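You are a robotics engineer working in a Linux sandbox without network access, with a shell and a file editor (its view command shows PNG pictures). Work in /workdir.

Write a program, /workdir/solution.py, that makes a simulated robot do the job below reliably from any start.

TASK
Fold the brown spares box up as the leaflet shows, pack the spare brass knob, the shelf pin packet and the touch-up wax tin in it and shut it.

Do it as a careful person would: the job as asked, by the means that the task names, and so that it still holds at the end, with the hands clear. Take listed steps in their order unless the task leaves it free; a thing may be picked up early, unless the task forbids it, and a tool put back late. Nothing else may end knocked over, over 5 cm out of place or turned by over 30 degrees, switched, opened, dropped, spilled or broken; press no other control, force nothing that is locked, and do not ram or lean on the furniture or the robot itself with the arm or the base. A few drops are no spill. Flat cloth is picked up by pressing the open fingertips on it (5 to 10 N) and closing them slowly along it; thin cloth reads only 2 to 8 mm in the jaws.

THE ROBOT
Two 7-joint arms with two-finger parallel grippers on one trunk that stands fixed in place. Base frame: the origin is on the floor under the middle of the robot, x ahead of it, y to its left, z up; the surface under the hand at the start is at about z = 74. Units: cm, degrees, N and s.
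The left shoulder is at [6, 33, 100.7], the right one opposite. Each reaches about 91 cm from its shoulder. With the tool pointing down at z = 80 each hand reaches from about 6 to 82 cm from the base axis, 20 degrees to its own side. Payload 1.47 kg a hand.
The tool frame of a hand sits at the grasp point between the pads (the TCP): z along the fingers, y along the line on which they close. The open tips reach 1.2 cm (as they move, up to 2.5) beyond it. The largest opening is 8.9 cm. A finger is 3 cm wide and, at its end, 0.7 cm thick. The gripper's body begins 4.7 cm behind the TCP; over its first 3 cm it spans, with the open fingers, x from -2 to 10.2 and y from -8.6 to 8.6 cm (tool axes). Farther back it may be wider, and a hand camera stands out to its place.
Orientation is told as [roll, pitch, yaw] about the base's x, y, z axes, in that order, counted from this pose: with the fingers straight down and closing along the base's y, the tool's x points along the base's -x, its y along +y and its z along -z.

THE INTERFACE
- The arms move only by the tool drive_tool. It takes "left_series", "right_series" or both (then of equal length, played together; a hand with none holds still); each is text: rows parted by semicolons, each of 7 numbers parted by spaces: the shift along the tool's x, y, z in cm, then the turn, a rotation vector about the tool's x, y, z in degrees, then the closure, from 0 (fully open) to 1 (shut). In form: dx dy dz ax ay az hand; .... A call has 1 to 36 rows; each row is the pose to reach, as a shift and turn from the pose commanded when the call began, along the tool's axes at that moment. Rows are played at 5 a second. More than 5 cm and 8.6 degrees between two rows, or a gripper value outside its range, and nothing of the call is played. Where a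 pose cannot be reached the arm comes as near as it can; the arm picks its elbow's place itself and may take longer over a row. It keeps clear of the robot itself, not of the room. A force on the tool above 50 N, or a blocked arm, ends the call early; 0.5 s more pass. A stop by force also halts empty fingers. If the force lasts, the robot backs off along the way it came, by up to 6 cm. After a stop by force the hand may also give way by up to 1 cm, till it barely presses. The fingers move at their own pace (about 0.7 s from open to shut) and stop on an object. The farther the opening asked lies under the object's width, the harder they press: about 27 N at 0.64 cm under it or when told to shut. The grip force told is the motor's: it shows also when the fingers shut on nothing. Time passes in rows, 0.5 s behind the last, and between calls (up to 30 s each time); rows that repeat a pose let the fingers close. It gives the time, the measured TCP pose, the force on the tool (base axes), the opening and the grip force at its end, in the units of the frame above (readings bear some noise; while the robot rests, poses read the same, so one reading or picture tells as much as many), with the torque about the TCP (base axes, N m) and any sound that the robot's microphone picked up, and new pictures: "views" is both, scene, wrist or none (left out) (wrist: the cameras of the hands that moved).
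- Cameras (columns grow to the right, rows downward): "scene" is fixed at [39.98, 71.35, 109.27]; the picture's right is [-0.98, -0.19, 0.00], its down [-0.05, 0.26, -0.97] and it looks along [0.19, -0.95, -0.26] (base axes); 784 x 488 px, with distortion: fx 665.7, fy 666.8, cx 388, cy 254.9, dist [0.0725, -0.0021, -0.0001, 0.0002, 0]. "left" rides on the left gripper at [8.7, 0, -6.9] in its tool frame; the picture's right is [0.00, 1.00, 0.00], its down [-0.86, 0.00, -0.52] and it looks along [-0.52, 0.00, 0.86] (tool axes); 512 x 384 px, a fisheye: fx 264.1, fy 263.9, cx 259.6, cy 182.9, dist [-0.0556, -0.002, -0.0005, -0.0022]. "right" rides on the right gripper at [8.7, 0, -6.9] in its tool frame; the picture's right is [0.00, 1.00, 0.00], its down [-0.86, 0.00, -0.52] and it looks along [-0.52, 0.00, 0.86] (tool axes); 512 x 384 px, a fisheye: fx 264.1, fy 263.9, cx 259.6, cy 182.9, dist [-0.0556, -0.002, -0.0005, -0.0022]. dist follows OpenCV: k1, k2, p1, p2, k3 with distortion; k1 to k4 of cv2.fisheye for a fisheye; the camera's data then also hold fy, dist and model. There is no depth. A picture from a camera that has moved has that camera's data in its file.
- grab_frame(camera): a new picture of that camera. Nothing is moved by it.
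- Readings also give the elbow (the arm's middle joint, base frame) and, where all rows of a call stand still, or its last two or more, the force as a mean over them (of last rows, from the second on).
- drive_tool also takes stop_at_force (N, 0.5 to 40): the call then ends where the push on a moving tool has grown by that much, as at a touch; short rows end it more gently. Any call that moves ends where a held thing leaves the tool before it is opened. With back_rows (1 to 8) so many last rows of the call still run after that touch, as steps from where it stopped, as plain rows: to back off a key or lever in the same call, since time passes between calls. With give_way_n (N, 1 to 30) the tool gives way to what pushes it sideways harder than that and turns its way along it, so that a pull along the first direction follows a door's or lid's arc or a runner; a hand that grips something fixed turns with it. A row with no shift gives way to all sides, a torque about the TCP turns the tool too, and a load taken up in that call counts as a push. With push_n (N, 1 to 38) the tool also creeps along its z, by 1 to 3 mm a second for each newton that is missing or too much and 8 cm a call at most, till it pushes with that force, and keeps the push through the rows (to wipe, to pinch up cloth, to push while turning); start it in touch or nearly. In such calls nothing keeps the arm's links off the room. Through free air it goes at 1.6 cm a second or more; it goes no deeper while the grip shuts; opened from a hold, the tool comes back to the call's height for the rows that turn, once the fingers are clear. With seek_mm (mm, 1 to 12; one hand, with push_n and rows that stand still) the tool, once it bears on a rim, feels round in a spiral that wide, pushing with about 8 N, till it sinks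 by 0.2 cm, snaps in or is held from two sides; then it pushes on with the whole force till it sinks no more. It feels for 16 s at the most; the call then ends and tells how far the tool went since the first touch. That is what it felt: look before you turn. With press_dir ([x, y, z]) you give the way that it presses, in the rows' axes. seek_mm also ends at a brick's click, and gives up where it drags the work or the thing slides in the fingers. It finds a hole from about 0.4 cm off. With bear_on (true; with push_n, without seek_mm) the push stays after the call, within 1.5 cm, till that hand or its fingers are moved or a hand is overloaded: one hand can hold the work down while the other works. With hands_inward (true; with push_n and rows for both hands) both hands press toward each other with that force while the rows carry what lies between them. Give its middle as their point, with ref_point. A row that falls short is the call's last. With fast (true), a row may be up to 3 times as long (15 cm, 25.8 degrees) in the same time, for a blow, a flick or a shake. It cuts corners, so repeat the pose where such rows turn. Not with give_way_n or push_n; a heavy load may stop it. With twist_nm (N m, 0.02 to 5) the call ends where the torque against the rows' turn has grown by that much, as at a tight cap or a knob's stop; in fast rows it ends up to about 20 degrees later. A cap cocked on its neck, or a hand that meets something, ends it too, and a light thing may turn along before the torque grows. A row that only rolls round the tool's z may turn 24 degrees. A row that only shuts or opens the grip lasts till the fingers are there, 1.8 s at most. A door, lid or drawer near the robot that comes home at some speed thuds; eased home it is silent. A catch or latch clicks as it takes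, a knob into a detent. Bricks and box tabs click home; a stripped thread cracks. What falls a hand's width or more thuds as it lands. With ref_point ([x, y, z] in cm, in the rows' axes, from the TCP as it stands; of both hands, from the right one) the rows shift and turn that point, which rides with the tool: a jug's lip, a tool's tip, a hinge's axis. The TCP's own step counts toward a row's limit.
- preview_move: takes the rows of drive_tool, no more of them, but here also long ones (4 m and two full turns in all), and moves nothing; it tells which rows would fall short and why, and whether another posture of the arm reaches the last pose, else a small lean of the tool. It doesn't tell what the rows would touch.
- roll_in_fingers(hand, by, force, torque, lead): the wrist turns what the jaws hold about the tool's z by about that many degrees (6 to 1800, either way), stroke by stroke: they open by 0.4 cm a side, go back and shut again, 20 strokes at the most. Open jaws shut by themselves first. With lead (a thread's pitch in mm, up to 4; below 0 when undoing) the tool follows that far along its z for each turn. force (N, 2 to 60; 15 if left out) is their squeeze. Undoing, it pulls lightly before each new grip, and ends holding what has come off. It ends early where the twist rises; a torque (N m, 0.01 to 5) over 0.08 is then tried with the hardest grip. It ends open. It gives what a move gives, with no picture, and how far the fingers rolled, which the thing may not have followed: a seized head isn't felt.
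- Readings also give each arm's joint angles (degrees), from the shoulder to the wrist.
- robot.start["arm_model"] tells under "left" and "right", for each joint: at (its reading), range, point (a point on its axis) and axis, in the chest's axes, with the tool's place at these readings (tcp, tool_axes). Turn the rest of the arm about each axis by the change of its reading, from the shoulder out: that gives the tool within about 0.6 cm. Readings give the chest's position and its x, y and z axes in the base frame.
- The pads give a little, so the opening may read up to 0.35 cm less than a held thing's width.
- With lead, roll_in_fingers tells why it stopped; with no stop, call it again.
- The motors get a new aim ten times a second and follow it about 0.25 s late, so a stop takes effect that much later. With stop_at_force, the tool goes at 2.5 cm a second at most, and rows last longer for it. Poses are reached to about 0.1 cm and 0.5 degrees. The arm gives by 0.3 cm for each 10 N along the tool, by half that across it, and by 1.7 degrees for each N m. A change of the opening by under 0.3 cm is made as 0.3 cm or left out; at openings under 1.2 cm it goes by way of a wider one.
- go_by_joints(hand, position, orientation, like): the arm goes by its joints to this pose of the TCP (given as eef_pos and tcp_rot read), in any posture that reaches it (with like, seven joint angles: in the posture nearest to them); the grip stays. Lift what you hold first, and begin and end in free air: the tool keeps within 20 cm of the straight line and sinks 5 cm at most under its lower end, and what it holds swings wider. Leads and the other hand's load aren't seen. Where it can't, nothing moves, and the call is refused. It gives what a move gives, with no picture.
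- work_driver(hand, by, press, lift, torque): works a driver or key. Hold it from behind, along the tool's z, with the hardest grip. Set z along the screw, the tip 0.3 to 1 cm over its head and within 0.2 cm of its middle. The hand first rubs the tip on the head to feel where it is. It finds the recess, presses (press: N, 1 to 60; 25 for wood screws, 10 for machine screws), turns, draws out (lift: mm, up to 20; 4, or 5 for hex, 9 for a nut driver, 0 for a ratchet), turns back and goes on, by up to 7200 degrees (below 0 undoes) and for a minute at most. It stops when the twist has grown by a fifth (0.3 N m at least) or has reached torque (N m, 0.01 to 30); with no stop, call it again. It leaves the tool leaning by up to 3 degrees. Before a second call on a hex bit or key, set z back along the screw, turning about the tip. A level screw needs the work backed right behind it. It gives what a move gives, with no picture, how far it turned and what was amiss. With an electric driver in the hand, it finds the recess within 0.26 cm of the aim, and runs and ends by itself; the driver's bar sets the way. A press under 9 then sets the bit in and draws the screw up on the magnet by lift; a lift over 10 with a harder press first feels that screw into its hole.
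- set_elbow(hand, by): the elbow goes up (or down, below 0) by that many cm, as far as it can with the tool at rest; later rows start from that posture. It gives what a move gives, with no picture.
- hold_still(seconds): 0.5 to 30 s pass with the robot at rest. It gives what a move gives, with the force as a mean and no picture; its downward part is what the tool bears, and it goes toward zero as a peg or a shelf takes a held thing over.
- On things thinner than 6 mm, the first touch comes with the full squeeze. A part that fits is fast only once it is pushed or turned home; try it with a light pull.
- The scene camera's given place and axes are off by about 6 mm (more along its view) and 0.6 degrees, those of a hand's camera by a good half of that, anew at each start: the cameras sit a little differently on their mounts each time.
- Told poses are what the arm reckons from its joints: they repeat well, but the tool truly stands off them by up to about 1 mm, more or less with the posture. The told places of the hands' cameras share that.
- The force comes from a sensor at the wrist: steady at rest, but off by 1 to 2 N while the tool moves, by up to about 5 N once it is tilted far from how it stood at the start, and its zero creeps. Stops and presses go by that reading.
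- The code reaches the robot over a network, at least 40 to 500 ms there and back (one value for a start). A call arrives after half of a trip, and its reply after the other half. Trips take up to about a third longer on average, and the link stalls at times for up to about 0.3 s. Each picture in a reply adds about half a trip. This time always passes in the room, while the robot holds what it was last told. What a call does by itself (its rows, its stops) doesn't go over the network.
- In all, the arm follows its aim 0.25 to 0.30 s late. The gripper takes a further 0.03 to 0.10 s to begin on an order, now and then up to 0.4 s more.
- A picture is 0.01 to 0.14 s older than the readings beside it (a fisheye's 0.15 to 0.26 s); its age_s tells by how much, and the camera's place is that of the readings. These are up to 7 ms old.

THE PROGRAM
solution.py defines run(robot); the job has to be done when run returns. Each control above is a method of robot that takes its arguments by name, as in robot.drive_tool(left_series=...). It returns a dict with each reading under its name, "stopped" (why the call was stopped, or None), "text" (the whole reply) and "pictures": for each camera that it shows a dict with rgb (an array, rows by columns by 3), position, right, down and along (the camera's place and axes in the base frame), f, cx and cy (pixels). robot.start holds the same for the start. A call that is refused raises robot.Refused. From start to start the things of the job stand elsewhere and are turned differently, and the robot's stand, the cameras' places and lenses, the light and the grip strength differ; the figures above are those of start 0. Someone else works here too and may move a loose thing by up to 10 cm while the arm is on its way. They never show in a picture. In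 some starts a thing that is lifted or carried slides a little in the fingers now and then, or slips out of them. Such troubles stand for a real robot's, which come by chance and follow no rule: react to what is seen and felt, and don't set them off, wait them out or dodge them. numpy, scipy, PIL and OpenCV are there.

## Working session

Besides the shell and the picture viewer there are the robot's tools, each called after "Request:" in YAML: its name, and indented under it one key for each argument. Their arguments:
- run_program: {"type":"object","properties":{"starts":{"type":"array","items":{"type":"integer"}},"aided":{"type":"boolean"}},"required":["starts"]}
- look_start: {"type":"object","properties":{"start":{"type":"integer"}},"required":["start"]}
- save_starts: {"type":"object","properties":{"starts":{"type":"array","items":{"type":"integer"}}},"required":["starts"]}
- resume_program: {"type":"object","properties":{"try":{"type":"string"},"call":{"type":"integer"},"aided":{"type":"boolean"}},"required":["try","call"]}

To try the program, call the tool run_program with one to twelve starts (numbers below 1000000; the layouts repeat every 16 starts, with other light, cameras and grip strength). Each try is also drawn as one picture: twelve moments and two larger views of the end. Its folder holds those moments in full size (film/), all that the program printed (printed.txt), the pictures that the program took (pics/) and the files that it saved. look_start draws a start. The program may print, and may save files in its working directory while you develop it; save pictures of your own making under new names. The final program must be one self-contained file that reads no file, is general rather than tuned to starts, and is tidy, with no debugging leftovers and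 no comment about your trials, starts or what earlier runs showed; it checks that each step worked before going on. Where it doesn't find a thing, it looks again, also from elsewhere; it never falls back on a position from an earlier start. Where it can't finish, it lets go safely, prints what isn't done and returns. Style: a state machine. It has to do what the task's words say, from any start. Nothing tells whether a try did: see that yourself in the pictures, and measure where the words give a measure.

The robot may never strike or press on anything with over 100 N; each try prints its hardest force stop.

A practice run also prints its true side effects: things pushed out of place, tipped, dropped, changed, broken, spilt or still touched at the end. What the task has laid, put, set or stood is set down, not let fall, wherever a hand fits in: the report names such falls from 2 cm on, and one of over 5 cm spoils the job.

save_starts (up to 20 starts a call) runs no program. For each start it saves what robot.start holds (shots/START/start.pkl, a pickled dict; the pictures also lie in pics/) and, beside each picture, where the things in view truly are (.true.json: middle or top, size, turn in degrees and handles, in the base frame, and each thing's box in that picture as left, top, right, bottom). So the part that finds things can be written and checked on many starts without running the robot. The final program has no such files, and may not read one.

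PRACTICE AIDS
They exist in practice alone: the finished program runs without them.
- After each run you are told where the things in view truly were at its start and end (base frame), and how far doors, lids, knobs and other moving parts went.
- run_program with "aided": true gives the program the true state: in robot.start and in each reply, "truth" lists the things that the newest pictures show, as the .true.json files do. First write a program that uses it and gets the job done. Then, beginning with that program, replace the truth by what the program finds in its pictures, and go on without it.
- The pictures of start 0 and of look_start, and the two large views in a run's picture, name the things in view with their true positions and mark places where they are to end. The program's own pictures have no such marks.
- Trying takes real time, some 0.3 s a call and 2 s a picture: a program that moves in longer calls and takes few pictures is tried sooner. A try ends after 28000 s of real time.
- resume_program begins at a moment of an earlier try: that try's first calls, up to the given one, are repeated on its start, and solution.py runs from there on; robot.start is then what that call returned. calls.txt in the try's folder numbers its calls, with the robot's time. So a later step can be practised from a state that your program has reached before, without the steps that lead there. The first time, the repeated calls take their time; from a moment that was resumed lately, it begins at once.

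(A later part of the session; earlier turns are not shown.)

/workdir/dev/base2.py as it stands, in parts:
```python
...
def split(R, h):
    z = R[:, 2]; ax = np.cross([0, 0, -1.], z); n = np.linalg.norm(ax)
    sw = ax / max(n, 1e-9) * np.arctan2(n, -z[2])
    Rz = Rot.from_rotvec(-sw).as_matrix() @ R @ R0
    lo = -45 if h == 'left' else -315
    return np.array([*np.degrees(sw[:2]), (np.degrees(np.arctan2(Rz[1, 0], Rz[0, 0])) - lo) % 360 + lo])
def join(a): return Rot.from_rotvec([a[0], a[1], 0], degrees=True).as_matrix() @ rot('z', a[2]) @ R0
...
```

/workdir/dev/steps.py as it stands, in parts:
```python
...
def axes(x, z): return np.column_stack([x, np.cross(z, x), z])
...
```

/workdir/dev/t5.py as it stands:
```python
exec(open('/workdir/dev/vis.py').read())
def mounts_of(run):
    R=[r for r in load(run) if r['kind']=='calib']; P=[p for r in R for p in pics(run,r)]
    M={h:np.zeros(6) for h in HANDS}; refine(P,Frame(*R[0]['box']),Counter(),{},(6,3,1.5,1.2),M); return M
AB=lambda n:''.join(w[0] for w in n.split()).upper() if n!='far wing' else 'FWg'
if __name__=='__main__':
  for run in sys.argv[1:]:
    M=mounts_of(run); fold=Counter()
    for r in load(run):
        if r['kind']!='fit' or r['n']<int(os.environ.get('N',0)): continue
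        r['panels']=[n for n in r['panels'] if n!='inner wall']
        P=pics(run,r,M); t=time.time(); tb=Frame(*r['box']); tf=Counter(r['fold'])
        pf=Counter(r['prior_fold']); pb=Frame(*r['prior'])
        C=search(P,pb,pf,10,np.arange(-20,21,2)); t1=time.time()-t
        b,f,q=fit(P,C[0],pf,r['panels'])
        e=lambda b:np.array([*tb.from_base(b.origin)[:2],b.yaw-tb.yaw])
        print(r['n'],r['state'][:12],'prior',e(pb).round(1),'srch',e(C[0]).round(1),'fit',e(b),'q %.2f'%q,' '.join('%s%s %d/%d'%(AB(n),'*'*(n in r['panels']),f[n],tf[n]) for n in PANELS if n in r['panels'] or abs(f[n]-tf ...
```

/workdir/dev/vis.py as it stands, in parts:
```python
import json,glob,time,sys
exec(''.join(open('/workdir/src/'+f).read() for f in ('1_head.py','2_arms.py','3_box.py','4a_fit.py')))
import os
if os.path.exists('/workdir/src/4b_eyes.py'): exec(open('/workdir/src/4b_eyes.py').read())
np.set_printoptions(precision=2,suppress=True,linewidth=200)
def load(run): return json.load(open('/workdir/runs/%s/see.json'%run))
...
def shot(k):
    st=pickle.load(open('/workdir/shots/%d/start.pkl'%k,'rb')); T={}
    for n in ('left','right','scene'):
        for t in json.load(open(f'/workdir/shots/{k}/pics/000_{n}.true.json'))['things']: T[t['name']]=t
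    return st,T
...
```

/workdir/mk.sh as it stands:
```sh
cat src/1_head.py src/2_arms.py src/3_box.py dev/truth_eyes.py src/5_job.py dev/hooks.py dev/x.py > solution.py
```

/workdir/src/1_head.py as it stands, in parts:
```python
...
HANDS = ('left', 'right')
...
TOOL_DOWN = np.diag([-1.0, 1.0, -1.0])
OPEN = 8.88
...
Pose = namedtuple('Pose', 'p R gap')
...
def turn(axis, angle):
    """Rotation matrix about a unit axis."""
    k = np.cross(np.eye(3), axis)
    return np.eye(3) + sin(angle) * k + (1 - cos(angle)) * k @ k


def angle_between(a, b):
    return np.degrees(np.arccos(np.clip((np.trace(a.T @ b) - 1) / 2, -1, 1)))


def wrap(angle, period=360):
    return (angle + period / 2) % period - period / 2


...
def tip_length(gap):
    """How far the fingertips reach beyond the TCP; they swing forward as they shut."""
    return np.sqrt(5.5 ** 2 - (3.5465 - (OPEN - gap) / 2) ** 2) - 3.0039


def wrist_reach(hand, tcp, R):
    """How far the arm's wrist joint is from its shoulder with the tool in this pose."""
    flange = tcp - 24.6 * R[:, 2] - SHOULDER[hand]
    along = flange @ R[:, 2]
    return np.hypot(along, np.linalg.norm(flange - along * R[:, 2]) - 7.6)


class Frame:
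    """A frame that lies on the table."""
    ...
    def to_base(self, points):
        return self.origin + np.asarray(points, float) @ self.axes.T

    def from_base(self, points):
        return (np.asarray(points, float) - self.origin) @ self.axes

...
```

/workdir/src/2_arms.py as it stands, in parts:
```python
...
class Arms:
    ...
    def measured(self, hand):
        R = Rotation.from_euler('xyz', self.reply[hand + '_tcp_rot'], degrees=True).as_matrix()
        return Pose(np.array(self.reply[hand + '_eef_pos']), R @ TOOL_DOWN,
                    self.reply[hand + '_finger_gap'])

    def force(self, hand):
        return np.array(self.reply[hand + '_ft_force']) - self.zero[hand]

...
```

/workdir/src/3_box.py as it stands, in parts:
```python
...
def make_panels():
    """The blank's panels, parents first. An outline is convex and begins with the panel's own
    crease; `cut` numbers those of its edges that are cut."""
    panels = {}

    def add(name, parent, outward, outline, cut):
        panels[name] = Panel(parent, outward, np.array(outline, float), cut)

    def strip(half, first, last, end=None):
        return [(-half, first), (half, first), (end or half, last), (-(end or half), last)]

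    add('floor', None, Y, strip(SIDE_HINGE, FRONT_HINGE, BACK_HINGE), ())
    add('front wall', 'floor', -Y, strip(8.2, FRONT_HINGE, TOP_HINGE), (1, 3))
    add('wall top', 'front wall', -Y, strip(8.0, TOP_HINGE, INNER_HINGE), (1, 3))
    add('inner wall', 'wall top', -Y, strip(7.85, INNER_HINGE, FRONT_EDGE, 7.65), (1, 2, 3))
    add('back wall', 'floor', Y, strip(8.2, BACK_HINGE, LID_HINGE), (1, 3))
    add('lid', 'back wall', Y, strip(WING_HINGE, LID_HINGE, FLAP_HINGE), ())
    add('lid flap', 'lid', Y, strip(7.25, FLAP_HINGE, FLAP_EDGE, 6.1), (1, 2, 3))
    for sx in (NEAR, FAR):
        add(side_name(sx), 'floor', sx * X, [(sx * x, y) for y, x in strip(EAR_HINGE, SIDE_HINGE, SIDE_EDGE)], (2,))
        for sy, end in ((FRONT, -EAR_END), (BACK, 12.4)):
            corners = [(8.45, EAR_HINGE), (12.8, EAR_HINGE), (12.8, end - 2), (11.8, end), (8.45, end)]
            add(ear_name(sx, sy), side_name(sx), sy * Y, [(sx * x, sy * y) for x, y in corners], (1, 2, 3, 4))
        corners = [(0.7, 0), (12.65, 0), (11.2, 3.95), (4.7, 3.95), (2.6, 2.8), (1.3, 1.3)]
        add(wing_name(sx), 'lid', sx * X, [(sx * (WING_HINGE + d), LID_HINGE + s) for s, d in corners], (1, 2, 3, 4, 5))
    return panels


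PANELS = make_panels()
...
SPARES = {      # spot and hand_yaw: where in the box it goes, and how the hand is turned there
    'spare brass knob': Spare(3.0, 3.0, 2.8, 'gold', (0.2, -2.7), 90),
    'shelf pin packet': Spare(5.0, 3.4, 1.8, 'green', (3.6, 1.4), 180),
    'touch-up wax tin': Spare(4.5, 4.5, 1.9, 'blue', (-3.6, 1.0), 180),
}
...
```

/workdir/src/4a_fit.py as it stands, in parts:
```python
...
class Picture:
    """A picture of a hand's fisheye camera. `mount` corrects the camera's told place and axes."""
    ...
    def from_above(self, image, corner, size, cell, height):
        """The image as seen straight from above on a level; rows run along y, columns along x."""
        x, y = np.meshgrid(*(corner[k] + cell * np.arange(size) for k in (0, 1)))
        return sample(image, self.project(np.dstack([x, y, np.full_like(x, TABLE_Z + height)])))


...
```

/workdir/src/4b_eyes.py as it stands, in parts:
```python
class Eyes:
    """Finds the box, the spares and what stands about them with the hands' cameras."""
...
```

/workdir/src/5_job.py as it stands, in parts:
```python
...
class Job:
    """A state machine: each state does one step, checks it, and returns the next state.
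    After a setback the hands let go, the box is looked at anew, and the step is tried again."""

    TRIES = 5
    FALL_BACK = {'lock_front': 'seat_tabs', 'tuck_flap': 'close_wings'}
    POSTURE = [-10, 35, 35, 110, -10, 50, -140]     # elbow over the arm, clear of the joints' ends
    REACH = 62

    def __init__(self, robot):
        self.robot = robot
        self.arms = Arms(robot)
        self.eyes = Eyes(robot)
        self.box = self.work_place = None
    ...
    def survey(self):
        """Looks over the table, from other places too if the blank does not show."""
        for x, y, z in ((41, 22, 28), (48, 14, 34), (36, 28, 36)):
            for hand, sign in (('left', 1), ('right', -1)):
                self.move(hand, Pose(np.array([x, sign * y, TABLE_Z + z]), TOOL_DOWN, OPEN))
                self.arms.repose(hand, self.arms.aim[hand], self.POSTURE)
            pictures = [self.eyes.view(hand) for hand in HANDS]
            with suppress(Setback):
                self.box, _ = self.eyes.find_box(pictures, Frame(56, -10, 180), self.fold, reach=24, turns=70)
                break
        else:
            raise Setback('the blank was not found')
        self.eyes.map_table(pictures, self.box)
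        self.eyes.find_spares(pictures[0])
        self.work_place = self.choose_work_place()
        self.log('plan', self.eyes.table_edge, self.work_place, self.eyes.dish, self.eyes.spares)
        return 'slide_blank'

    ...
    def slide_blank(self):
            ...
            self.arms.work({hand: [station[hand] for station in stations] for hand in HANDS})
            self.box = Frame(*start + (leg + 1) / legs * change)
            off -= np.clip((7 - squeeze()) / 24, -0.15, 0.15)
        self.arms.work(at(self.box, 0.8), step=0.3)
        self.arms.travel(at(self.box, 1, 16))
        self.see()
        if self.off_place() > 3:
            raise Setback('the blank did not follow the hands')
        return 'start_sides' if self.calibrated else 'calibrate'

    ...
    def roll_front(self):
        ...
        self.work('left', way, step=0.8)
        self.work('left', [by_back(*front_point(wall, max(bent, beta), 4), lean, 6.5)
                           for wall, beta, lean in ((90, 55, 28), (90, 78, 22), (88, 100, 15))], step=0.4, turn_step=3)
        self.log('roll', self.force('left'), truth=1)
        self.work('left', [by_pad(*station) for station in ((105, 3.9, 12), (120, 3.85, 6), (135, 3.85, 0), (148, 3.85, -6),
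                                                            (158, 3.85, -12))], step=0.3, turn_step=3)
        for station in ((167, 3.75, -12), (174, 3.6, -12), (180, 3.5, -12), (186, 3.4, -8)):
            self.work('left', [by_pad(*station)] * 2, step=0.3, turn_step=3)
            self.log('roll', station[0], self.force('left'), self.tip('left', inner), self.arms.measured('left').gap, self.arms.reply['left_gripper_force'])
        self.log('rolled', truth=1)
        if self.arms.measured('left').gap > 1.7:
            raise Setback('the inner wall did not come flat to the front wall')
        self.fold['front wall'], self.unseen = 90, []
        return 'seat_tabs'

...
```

```bash
cd /workdir && cat > dev/hooks.py <<'EOF'


# ---- development hooks: logging only
import json, time, traceback
np.set_printoptions(precision=2, suppress=True, linewidth=200)
LOG=open('log.txt','w')
TN={'right side':'near side','left side':'far side','right front ear':'near front ear','left front ear':'far front ear','right back ear':'near back ear','left back ear':'far back ear','right lid wing':'near wing','left lid wing':'far wing'}
AB=lambda n:''.join(w[0] for w in n.split()).upper() if n!='far wing' else 'FWg'
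class Truth:
    def __init__(s): s.T={}; s.fold={}; s.box=None; s.tilt=0
    def take(s,r):
        new={t['name']:t for t in r.get('truth',[]) or []}; s.T.update(new)
        for n,t in new.items():
            if 'now' in t: k=n.replace('brown spares box ',''); s.fold[TN.get(k,k)]=t['now']
        if 'brown spares box' in new:
            b=new['brown spares box']; c=np.array(b['centre'][:2]); yaw=b['yaw']%360
            ref={'right side':(8.15,0),'left side':(-8.15,0),'front wall':(0,-7.17),'back wall':(0,7.16)}
            P=[((0,0),c)]+[(v,np.array(new['brown spares box '+k]['pivot'][:2])) for k,v in ref.items() if 'brown spares box '+k in new]
            a=np.array([p[0] for p in P],float); w=np.array([p[1] for p in P])
            if len(P)>=3:
                a0,w0=a-a.mean(0),w-w.mean(0); y=np.degrees(np.arctan2((a0[:,0]*w0[:,1]-a0[:,1]*w0[:,0]).sum(),(a0*w0).sum()))%360
                yaw=float(np.clip(y,yaw-0.5,yaw+0.5)); c=w.mean(0)-turn(Z,yaw)[:2,:2]@a.mean(0)
            s.box=Frame(c[0],c[1],yaw); s.tilt=b['tilt']
    def text(s,job):
        if not s.box: return ''
        e=[*job.box.from_base(s.box.origin)[:2],wrap(s.box.yaw-job.box.yaw)] if job.box else [0,0,0]
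        return '| '+' '.join('%s=%d'%(AB(k),round(s.fold[k])) for k in PANELS if abs(s.fold.get(k,0))>=1.5)+' off=(%.1f %.1f %.1f)'%tuple(e)+(' tilt %s'%s.tilt)*bool(s.tilt)
TR=Truth()
def _fmt(v):
    if isinstance(v,Frame): return '[%.1f %.1f %.0f]'%(v.x,v.y,v.yaw)
    if isinstance(v,dict): return '{'+', '.join('%s:%s'%(k.split()[-1],_fmt(x)) for k,x in v.items())+'}'
    if isinstance(v,(np.ndarray,tuple)): return '('+' '.join(map(_fmt,v))+')'
    return '%.2f'%v if isinstance(v,(float,np.floating)) else str(v)
def _out(*a): print(*map(_fmt,a),file=LOG,flush=True)
def _log(self,*a,truth=0):
    r=self.robot
    if a[0]=='==':
        _out('   q',*[x for h in HANDS for x in (h[0],r.lo[h].round().astype(int),r.hi[h].round().astype(int))]) if r.n else None
        for h in HANDS: r.lo[h][:]=999; r.hi[h][:]=-999
        STATE[0]=a[1]; return _out(*a,'call',r.n,'t',r.clock,time.strftime('%H:%M:%S'))
    if a[0]=='see':
        return _out('  see',r.n,self.box,'q%.2f'%LAST['q'],'n%d'%LAST['n'],' '.join('%s%s=%d'%(AB(n),'*'*(n in a[1]),self.fold[n]) for n in PANELS if n in a[1] or abs(self.fold[n]-TR.fold.get(n,self.fold[n]))>5),TR.text(self))
    if a[0]=='FAILED': print('FAILED',*a[1:],'call',r.n); truth=1
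    if a[0] in('found','pick') and a[1] in TR.T: a=(*a,'| true',np.array(TR.T[a[1]]['centre']),TR.T[a[1]]['yaw'])
    t=''
    if truth and TR.box: r.grab_frame(camera='scene'); t=TR.text(self)
    _out(*a,t)
Job.log=_log
STATE=['']; LAST={'q':0,'n':0}; SEES=[]
_fit,_find=fit,Eyes.find_box
def fit(*a,**k):
    r=_fit(*a,**k); LAST['n']+=1; LAST['q']=max(LAST['q'],r[2]); return r
def _find_box(self,pictures,box,fold,panels=(),**k):
    LAST.update(q=0,n=0)
    SEES.append(dict(call=self.robot.n,state=STATE[0],hands=[p.hand for p in pictures],prior=[box.x,box.y,box.yaw],prior_fold={n:float(v) for n,v in fold.items()},panels=list(panels),mounts={h:list(map(float,m)) for h,m in self.mounts.items()},box=TR.box and [TR.box.x,TR.box.y,TR.box.yaw],fold=dict(TR.fold)))
    json.dump(SEES,open('see.json','w'))
    try: return _find(self,pictures,box,fold,panels,**k)
    except Setback: _out('  NOT SEEN',self.robot.n,LAST['q']); raise
Eyes.find_box=_find_box
class Spy:
    def __init__(s,r): s._r=r; s.n=0; s.clock=0; s.start=r.start; s.Refused=r.Refused; s.lo={h:np.full(7,999.) for h in HANDS}; s.hi={h:np.full(7,-999.) for h in HANDS}; TR.take(r.start)
    def __getattr__(s,k):
        f=getattr(s._r,k)
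        def g(**kw):
            r=f(**kw); s.n+=1; TR.take(r)
            ex=[l for l in r['text'].split('\n') if l.strip() and not l.startswith(('left_','right_','chest','clock','taken','left joints','right joints'))]
            if ex and k!="grab_frame": _out("   >>",s.n,k,[e[:130] for e in ex])
            for h in HANDS:
                if h+'_joint angles' in r: q=np.array(r[h+'_joint angles']); s.lo[h]=np.minimum(s.lo[h],q); s.hi[h]=np.maximum(s.hi[h],q)
            s.clock=r.get('clock',s.clock)
            return r
        return g
def run(robot):
    job=Job(Spy(robot))
    try: job.run()
    except Exception: traceback.print_exc(file=LOG); LOG.flush(); raise
    job.log('end',job.robot.n,job.robot.clock,truth=1)
EOF
cat > mk.py <<'EOF'
import sys,re
src=''.join(open('/workdir/src/'+f).read() for f in ('1_head.py','2_arms.py','3_box.py','4a_fit.py','4b_eyes.py','5_job.py'))
if sys.argv[1:]==['final']:
    src=re.sub(r'(?m)^ *self\.log\(.*\n','',src)
else:
    src+=open('/workdir/dev/hooks.py').read()
compile(src,'solution.py','exec')
open('/workdir/solution.py','w').write(src); print(len(src.splitlines()),'lines')
EOF
rm mk.sh; python mk.py final && python mk.py; grep -c . runs/043_start1/calls.txt; head -20 runs/043_start1/calls.txt | cut -c1-150; ls runs/043_start1/pics | sed -n 1,30p | tr '\n' ' '
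```

```text
1535 lines
1638 lines
356
1 1.2 s drive_tool
2 2.2 s go_by_joints
3 3.2 s drive_tool
4 4.8 s go_by_joints
5 4.8 s grab_frame
6 5.0 s grab_frame
7 8.5 s drive_tool
8 8.6 s grab_frame
9 8.7 s grab_frame
10 10.5 s drive_tool
11 11.7 s drive_tool
12 13.4 s drive_tool
13 13.4 s grab_frame
14 14.3 s drive_tool
15 14.4 s grab_frame
16 16.9 s drive_tool
17 17.0 s grab_frame
18 19.5 s drive_tool
19 19.6 s grab_frame
20 22.1 s drive_tool
000_left.json 000_left.png 000_right.json 000_right.png 000_scene.json 000_scene.png 005_left.json 005_left.png 006_right.json 006_right.png 009_left.json 009_left.png 010_right.json 010_right.png 014_scene.json 014_scene.png 016_scene.json 016_scene.png 018_scene.json 018_scene.png 020_scene.json 020_scene.png 022_scene.json 022_scene.png 025_left.json 025_left.png 026_right.json 026_right.png 029_left.json 029_left.png 
```

```bash
cd /workdir && cat dev/t7.py; python - <<'EOF'
import json
for k in range(16):
    T={}
    for n in ('left','right','scene'):
        for t in json.load(open(f'/workdir/shots/{k}/pics/000_{n}.true.json'))['things']: T[t['name']]=t
    print(k,[(n,t.get('centre'),t.get('size'),t.get('yaw'),t.get('tilt')) for n,t in T.items() if not n.startswith('brown') and n not in ('spare brass knob','shelf pin packet','touch-up wax tin')])
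EOF
```

```text
__name__='x'; exec(open('/workdir/dev/t5.py').read())
def rep(e,found,T):
    o=[]
    for n in SPARES:
        if n in found and n in T:
            l=found[n]; o.append('%s %s %.1fx%.1f'%(n.split()[-1],(l.frame.origin-T[n]['centre'])[:2],l.length,l.width)+(' %.0f'%wrap(l.frame.yaw-T[n]['yaw'],180) if 'pin' in n else ''))
        else: o.append('-')
    if e.dish and 'spares dish' in T: o.append('dish %s %.0f'%((e.dish.origin-T['spares dish']['centre'])[:2].round(1),wrap(e.dish.yaw-90-T['spares dish']['yaw'],180)))
    return ' | '.join(o)
ims=[]
for k in range(16):
    st,T=shot(k); P=[Picture(h,st['pictures'][h],np.zeros(6)) for h in HANDS]; e=Eyes(None); t=time.time()
    b,_=e.find_box(P,Frame(56,-10,180),Counter(),(),24,70); e.map_table(P,b); f=e.find_spares(P[0])
    print(k,'edge',e.table_edge,EDGE[k],rep(e,f,T),'%.1fs'%(time.time()-t))
    im=np.ascontiguousarray(P[0].from_above(P[0].rgb,(15,-60),220,.5,0)[...,::-1])
    for x,y,_ in e.obstacles: im[int((y+60)*2),int((x-15)*2),1]=0
    ims.append(im.transpose(1,0,2)[::-1,::-1])
cv2.imwrite('v/a.png',np.vstack([np.hstack(ims[i:i+6]+[ims[0]*0]*(6-len(ims[i:i+6]))) for i in range(0,16,6)]))
for run in ('043_start1','043_start13','043_start6'):
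    M=mounts_of(run)
    for r in load(run):
        if r['kind']=='spare':
            e=Eyes(None); e.table_edge=28; f=e.find_spares(pics(run,r,M)[0]); print(run[-2:],r['n'],r['name'].split()[-1],rep(e,f,r['things']))
0 [('spares dish', [63.0, 12.1, 74.7], [11.0, 25.0, 1.4], -113.0, 0)]
1 [('spares dish', [54.0, 15.3, 74.7], [11.0, 25.0, 1.4], -147.0, 0)]
2 [('spares dish', [66.6, 28.4, 74.7], [11.0, 25.0, 1.4], -73.0, 0)]
3 [('spares dish', [61.0, 26.9, 74.7], [11.0, 25.0, 1.4], -147.0, 0)]
4 [('spares dish', [58.8, 19.9, 74.7], [11.0, 25.0, 1.4], 132.0, 0)]
5 []
6 [('spares dish', [58.9, 27.4, 74.7], [11.0, 25.0, 1.4], -7.0, 0)]
7 [('spares dish', [69.7, 24.4, 74.7], [11.0, 25.0, 1.4], 126.0, 0)]
8 [('spares dish', [48.1, 15.3, 74.7], [11.0, 25.0, 1.4], 115.0, 0)]
9 []
10 []
11 [('spares dish', [62.0, 16.5, 74.7], [11.0, 25.0, 1.4], 1.0, 0)]
12 [('spares dish', [53.1, 15.6, 74.7], [11.0, 25.0, 1.4], -58.0, 0)]
13 []
14 []
15 []
```

```bash
cd /workdir && cat > dev/dry.py <<'EOF'
exec(open('/workdir/dev/vis.py').read())
STATE=['']
def spheres(p,R,gap):
    L=[(0,s*(gap/2+0.4),z,r) for s in(-1,1) for z,r in((0,1.4),(-2.5,1.7))]+[(0,s*(gap/2*0.6+3.6),-5.5,2.1) for s in(-1,1)]+[(0,s*2,-9,4.2) for s in (-1,1)]+[(0,0,z,4.8) for z in(-13,-17,-21,-25)]+[(8.7,0,-7.5,2.4),(6,0,-11,2),(9.5,0,-10.5,2)]
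    L=np.array(L,float); return p+L[:,:3]@R.T,L[:,3]
class Fake:
    Refused=RuntimeError
    def __init__(s,st,T):
        s.st=st; s.P={'left':Pose(np.array([43,17,100.]),TOOL_DOWN,OPEN),'right':Pose(np.array([43,-17,100.]),TOOL_DOWN,OPEN)}; s.stat={}; s.held=None
        s.things={n:Frame(*T[n]['centre'][:2],T[n]['yaw']) for n in SPARES}; s.start=s.rep(); s.calls=0; s.rows=0; s.trace=[]
    def rep(s,text=''):
        r={'stopped':None,'text':text}
        for h,(p,R,g) in s.P.items():
            f=np.zeros(3)
            if STATE[0]=="slide_blank" and p[2]<77: f=JOB[0].box.axes@Y*(-7 if h=="left" else 7)
            if STATE[0]=="start_sides" and p[2]<81 and abs(JOB[0].box.from_base(p)[0])<14.6: f=JOB[0].box.axes@X*(26 if h=='left' else -26)
            if STATE[0]=="start_sides": p=p+max(0,74.22-(p+R[:,2]*tip_length(g))[2])*Z
            if STATE[0]=='pack' and h=='left':
                if g<0.6 and not s.held and p[2]<80: s.held=min(s.things,key=lambda n:np.linalg.norm(s.things[n].origin-p))
                if g>0.6: s.held=None
                if s.held: g=SPARES[s.held].width; s.things[s.held]=Frame(*(p+R[:,2]*tip_length(g))[:2],s.things[s.held].yaw)
            r.update({h+'_eef_pos':p,h+'_tcp_rot':Rotation.from_matrix(R@TOOL_DOWN).as_euler('xyz',degrees=True),h+'_finger_gap':g,h+'_ft_force':f,h+'_gripper_force':20})
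        return r
    def check(s):
        st=s.stat.setdefault(STATE[0],dict(clear=99,lo=[99,99],hi=[0,0],low=99,far=0,rows=0)); st['rows']+=1
        (a,ra),(b,rb)=[spheres(*s.P[h]) for h in HANDS]
        D=(np.linalg.norm(a[:,None]-b[None],axis=-1)-ra[:,None]-rb[None]); d=D.min()
        if d<st['clear']: st['clear']=d; st['at']=s.calls; i,k=np.unravel_index(D.argmin(),D.shape); st['pair']=(int(i),int(k),JOB[0].box.from_base(a[i]).round().tolist(),JOB[0].box.from_base(b[k]).round().tolist()) if JOB[0].box else None
        st['low']=min(st['low'],(a[4:,2]-ra[4:]).min()-74,(b[4:,2]-rb[4:]).min()-74)
        for i,h in enumerate(HANDS):
            w=wrist_reach(h,*s.P[h][:2]); st['lo'][i]=min(st['lo'][i],w); st['hi'][i]=max(st['hi'][i],w)
        s.trace.append((STATE[0],dict(s.P),JOB[0].box))
    def drive_tool(s,left_series=None,right_series=None,**kw):
        s.calls+=1; P0=dict(s.P); S={h:np.array([r.split() for r in t.split(';')],float) for h,t in(('left',left_series),('right',right_series)) if t}
        for i in range(len(next(iter(S.values())))):
            s.rows+=1
            for h,rows in S.items():
                r=rows[i]; p=P0[h].p+P0[h].R@r[:3]; R=P0[h].R@Rotation.from_rotvec(r[3:6],degrees=True).as_matrix()
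                assert np.linalg.norm(p-s.P[h].p)<5 and angle_between(R,s.P[h].R)<8.6,(STATE,h,angle_between(R,s.P[h].R))
                s.P[h]=Pose(p,R,np.interp(r[6],[0,.25,.5,.75,.9,1],[OPEN,6.69,4.4,2.21,.8,0]))
            s.check()
        return s.rep('click, click' if STATE[0]=='lock_front' else '')
    def go_by_joints(s,**k): return s.rep()
    def hold_still(s,**k): return s.rep()
    def grab_frame(s,camera): return s.st
Real=Eyes
class Eyes(Real):
    def view(s,h): return Real.view(s,h) if STATE[0]=='survey' else None
    def find_box(s,pics,box,fold,panels=(),**k):
        if STATE[0]=='survey': b=s.robot.T['brown spares box']; box=Frame(*b['centre'][:2],b['yaw']%360)
        return box,fold
    def calibrate(s,v,b): return b
    def find_spares(s,p):
        if p: Real.find_spares(s,p)
        s.spares.update(s.robot.things); return dict(s.robot.things)
exec(open('/workdir/src/5_job.py').read())
def _log(self,*a,**k):
    if a[0]=='==': STATE[0]=a[1]
    if a[0]=='FAILED': print('   ',*a)
    if a[0]=='pick': self.robot.picks.append('%s h%.0f n%d r%.1f'%(a[1].split()[-1],a[3][0],a[3][1],a[3][3]))
Job.log=_log
JOB=[None]
def dry(k,verbose=True):
    STATE[0]=''; st,T=shot(k); T.update({n:t for n,t in EXTRA.get(k,{}).items() if n not in T})
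    r=Fake(st,T); r.T=T; r.picks=[]; j=JOB[0]=Job(r); j.run()
    if verbose:
        for k,v in r.stat.items(): print('%-16s rows %d clear %.1f (call %d) low %.1f reach L %.0f-%.0f R %.0f-%.0f'%(k,v['rows'],v['clear'],v['at'],v['low'],v['lo'][0],v['hi'][0],v['lo'][1],v['hi'][1]),v['pair'] if v['clear']<5 else '')
        print(r.calls,'calls',r.rows,'rows')
    return r,j
EXTRA={}
if __name__=='__main__':
    for k in map(int,sys.argv[1:]):
        try: r,j=dry(k,len(sys.argv)==2)
        except KeyError as e: print(k,'missing',e); continue
        S=r.stat; w=j.work_place
        print(k,'edge',j.eyes.table_edge,'work (%.0f %.0f %.0f)'%(w.x,w.y,w.yaw),' '.join('%s%s:%s=%.0f'%(f,'LR'[i],n,S[n][f][i]) for f in('lo','hi') for i in(0,1) for n in S if not 22<S[n][f][i]<62.5),r.picks)
EOF
python dev/dry.py 0; python dev/dry.py $(seq 0 15) | grep -v folded
```

```text
The box is folded, packed and shut.
survey           rows 4 clear 19.8 (call 1) low 29.4 reach L 39-40 R 39-41 
slide_blank      rows 69 clear 19.7 (call 3) low 5.9 reach L 40-52 R 33-41 
calibrate        rows 87 clear 9.0 (call 19) low 15.2 reach L 37-62 R 39-51 
start_sides      rows 47 clear 14.2 (call 30) low 3.6 reach L 37-42 R 48-56 
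fold_sides       rows 166 clear 3.3 (call 45) low 4.8 reach L 39-58 R 39-45 (12, 12, [8.0, 2.0, 12.0], [8.0, 10.0, 12.0])
fold_front_ears  rows 99 clear 5.9 (call 60) low 4.8 reach L 35-57 R 39-39 
fold_back_ears   rows 145 clear 7.3 (call 80) low 4.6 reach L 42-46 R 26-53 
raise_front      rows 156 clear 5.4 (call 107) low 4.7 reach L 40-47 R 39-44 
roll_front       rows 107 clear 4.3 (call 124) low 5.6 reach L 41-58 R 39-44 (9, 8, [-0.0, -2.0, 21.0], [-0.0, 11.0, 20.0])
seat_tabs        rows 16 clear 6.3 (call 129) low 7.0 reach L 54-56 R 39-39 
lock_front       rows 71 clear 6.7 (call 138) low 9.2 reach L 50-55 R 39-44 
raise_back       rows 125 clear 2.4 (call 159) low 4.8 reach L 51-51 R 34-51 (12, 2, [-0.0, 3.0, 14.0], [-2.0, 8.0, 17.0])
crease_wings     rows 164 clear 6.6 (call 165) low 6.0 reach L 51-51 R 24-60 
crease_flap      rows 87 clear 1.4 (call 176) low 6.0 reach L 42-51 R 34-48 (14, 6, [-0.0, 2.0, 17.0], [3.0, 8.0, 20.0])
pack             rows 247 clear 11.6 (call 203) low 6.0 reach L 42-63 R 48-48 
close_wings      rows 130 clear 7.2 (call 223) low 4.0 reach L 35-48 R 48-60 
tuck_flap        rows 112 clear 4.5 (call 242) low 5.3 reach L 41-57 R 39-50 (12, 7, [-0.0, 3.0, 15.0], [2.0, 14.0, 13.0])
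249 calls 1832 rows
0 edge 43.0 work (52 -15 181) hiL:pack=63 ['knob h300 n0 r0.8', 'packet h-107 n0 r2.0', 'tin h340 n0 r0.6']
0 edge 43.0 work (52 -15 181) hiL:pack=63 ['knob h300 n0 r0.8', 'packet h-107 n0 r2.0', 'tin h340 n0 r0.6']
1 edge 28.5 work (47 -17 182) loR:fold_back_ears=21 loR:crease_wings=21 ['knob h310 n0 r1.4', 'packet h-141 n0 r1.9', 'tin h300 n0 r0.9']
2 edge 38.5 work (50 -6 185)  ['knob h290 n0 r0.9', 'packet h-67 n0 r1.9', 'tin h340 n0 r0.4']
3 edge 43.0 work (52 -6 184)  ['knob h320 n0 r1.2', 'packet h39 n0 r2.0', 'tin h300 n0 r0.9']
4 edge 38.5 work (50 -15 182) hiR:slide_blank=63 ['knob h310 n0 r1.3', 'packet h318 n0 r2.0', 'tin h220 n0 r0.5']
5 edge 33.0 work (51 -6 184)  ['knob h290 n0 r0.7', 'packet h24 n0 r2.0', 'tin h20 n0 r0.5']
6 edge 42.5 work (52 -8 183)  ['knob h310 n0 r0.8', 'packet h-1 n0 r2.0', 'tin h260 n0 r0.3']
7 edge 43.5 work (52 -7 183) hiL:pack=63 ['knob h30 n0 r1.1', 'packet h312 n0 r2.0', 'tin h310 n0 r1.3']
8 edge 29.0 work (48 -17 182) loR:crease_wings=22 ['knob h350 n0 r0.8', 'packet h301 n0 r1.9', 'tin h340 n0 r0.4']
9 edge 48.5 work (58 -6 180) hiR:crease_wings=63 hiR:close_wings=63 ['knob h320 n0 r1.1', 'packet h-18 n12 r0.4', 'packet h-108 n0 r2.8', 'tin h340 n36 r0.7', 'tin h300 n0 r2.0']
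10 edge 33.5 work (51 -8 184) loR:slide_blank=19 ['knob h310 n0 r0.9', 'packet h3 n0 r2.0', 'tin h270 n0 r0.5']
11 edge 39.0 work (51 -16 181) hiL:pack=63 ['knob h290 n0 r0.8', 'packet h7 n0 r2.0', 'tin h310 n0 r0.3']
12 edge 33.5 work (51 -17 181) hiL:calibrate=63 hiL:pack=64 ['knob h290 n0 r0.9', 'packet h-52 n0 r2.0', 'tin h30 n0 r0.7']
13 edge 28.5 work (47 -6 188) loR:crease_wings=21 ['knob h310 n0 r1.8', 'packet h-89 n0 r2.0', 'tin h310 n0 r12.3']
14 edge 43.5 work (52 -6 183)  ['knob h330 n0 r0.8', 'packet h21 n0 r2.0', 'tin h320 n0 r0.3']
15 edge 43.0 work (52 -9 183)  ['knob h300 n0 r1.8', 'packet h-43 n0 r2.0', 'tin h40 n0 r0.9']
```

```bash
cd /workdir && head -20 runs/041_start10/log.txt | cut -c1-200; cat > dev/t8.py <<'EOF'
__name__='x'; exec(open('/workdir/dev/dry.py').read())
ims=[]
for k in range(16):
    r,j=dry(k,False); P=[Picture(h,r.st['pictures'][h],np.zeros(6)) for h in HANDS]
    cell=.25; A=[p.from_above(p.rgb,(15,-60),440,cell,0)[...,::-1] for p in P]
    im=np.ascontiguousarray(np.vstack([A[1][:220],A[0][220:]]))
    px=lambda p:tuple(int(v) for v in (p[:2]-[15,-60])/cell)
    b=r.T['brown spares box']; s=np.array([*b['centre'][:2],b['yaw']%360]); w=j.work_place; c=np.array([w.x,w.y,w.yaw])-s
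    for t in np.linspace(0,1,6):
        f=Frame(*s+t*c)
        for n in PANELS:
            if t==1 or PANELS[n].cut and n not in('front wall','wall top','back wall'): cv2.polylines(im,[np.array([px(p) for p in f.to_base(np.pad(PANELS[n].outline,((0,0),(0,1))))])],True,(0,255,0) if t==1 else (255,255,0),1)
    for st,Ps,_ in r.trace:
        if st in('pack',): continue
        for h,(p,R,g) in Ps.items():
            for sy in(-1,1):
                for dx in(-1.5,1.5):
                    q=p+R@[dx,sy*(g/2+.5),tip_length(g)]
                    if q[2]<76: cv2.circle(im,px(q),1,(0,0,255),-1)
    im=np.ascontiguousarray(im[:,40:340].transpose(1,0,2)[::-1,::-1]); cv2.putText(im,str(k),(5,20),0,.7,(255,255,255),2); ims.append(im)
cv2.imwrite('v/a.png',np.vstack([np.hstack(ims[i:i+4]) for i in range(0,16,4)]))
EOF
python dev/t8.py | grep -v folded
```

```text
== survey call 0 t <function Spy.__getattr__.<locals>.g at 0x7fef89779760> 16:48:49
   q left [ -58  -44  -20  125   -8   72 -156] [ 41 -21  56 128  35  84 165]
   q right [  16  -21  -21  109   -8   68 -163] [  42    4   12  128    0   72 -144]
== slide_blank call 6 t 0 16:49:20
  see  box=(48.2 -5.3 150.0) 
slide -0.10 (0.01 -18.89 0.15) (0.03 30.66 0.08) (0.16 -2.68 -0.10) (-0.26 2.85 0.40)  box=(48.3 -5.2 149.8)
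slide -0.28 (0.03 -18.93 0.16) (0.01 30.60 0.08) (-0.01 -5.78 1.00) (-0.72 6.63 1.10)  box=(48.3 -5.1 149.9)
slide -0.28 (0.00 -18.93 0.06) (0.09 30.58 0.01) (-0.32 -6.03 1.70) (-0.09 6.52 0.50)  box=(49.0 -6.0 158.4)
slide -0.31 (-0.06 -18.85 0.03) (-0.04 30.64 0.12) (-0.36 -5.62 1.60) (-0.17 6.63 -0.20)  box=(49.7 -7.0 167.0)
slide -0.34 (-0.06 -18.84 0.06) (-0.04 30.66 0.14) (0.34 -6.09 1.60) (0.12 6.63 0.40)  box=(50.4 -8.0 175.5)
slide -0.37 (-0.05 -18.78 0.03) (-0.07 30.71 0.07) (-0.88 -6.15 1.60) (0.01 6.52 0.00)  box=(51.0 -9.0 184.3)
  see  box=(51.0 -9.0 184.4) 
   q left [  37    6  -30   98    4   34 -107] [ 56  35 -16 124  18  62 -60]
   q right [   0  -41  -14  119   -6   21 -108] [ 10  22  -7 170   6  62 -54]
```

View /workdir/v/a.png

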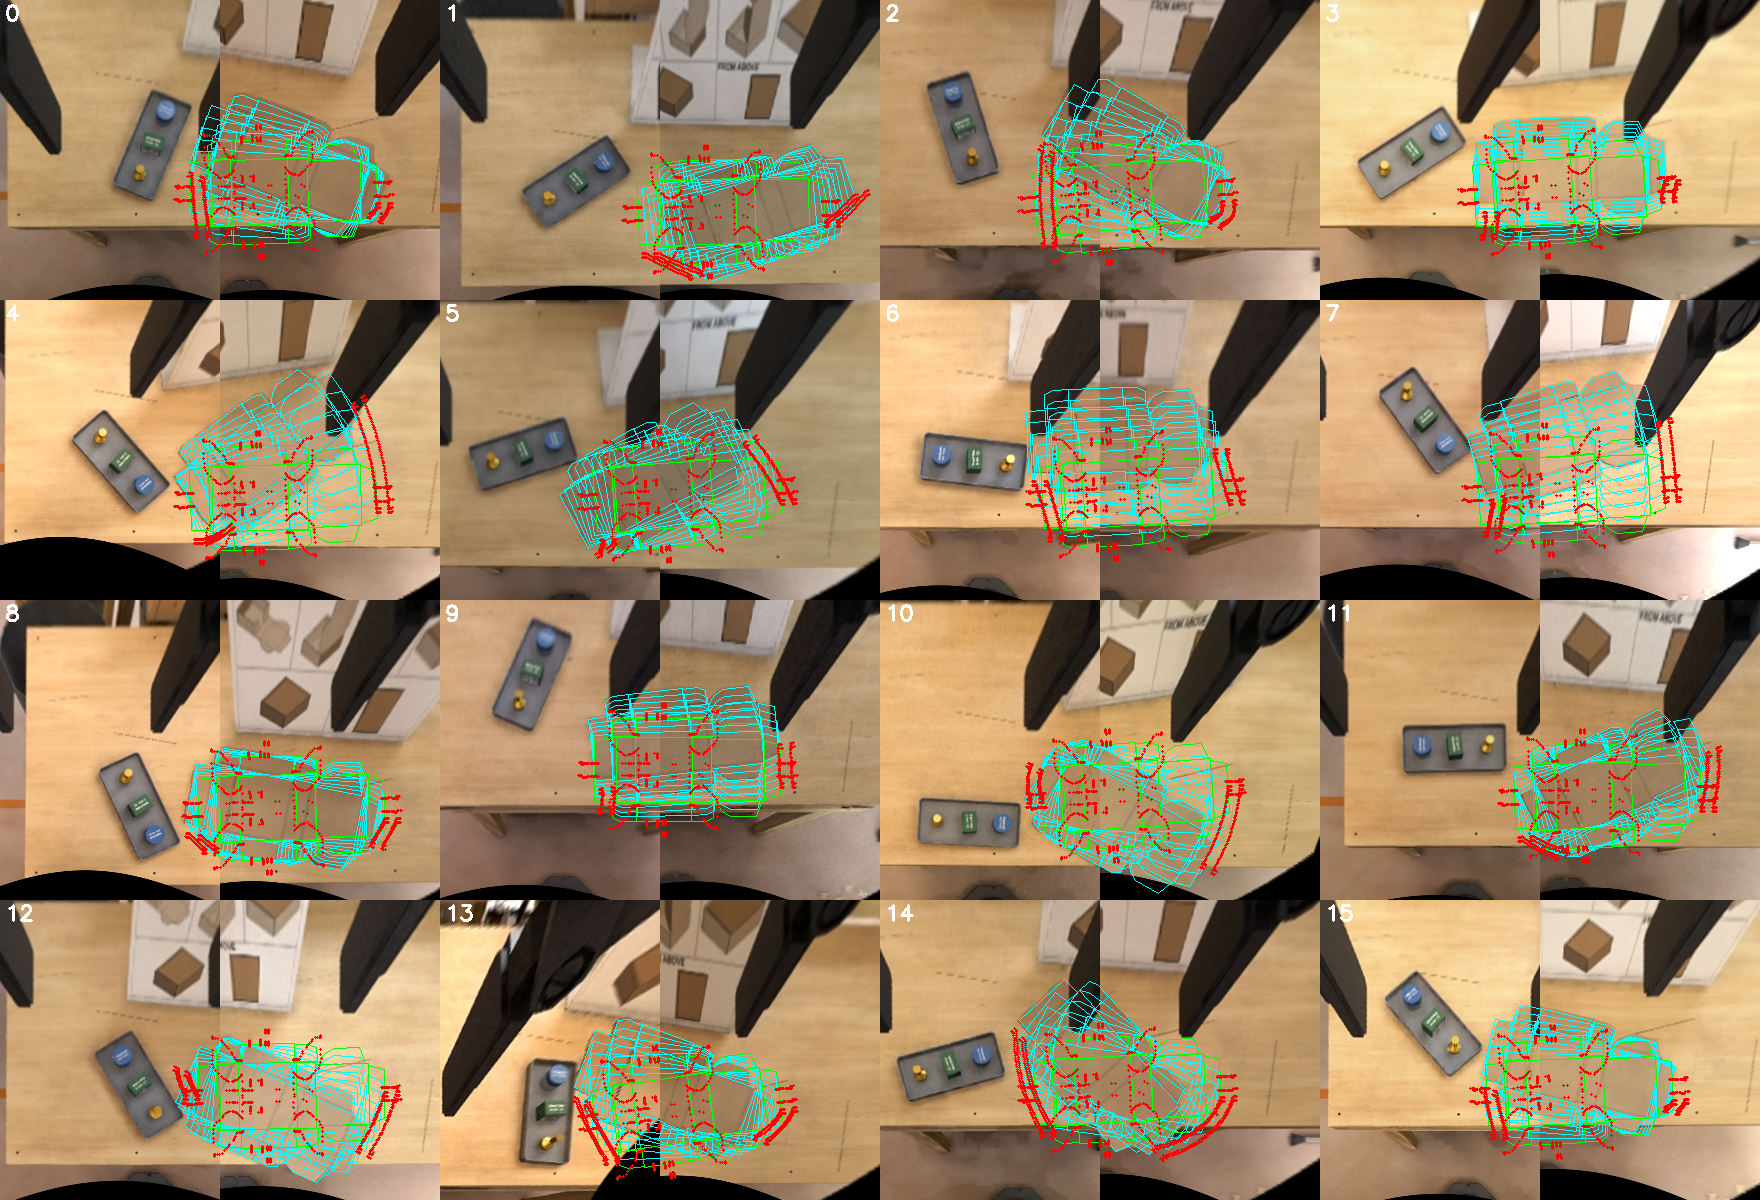

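```bash
cd /workdir; python mk.py
```

```text
1638 lines
```

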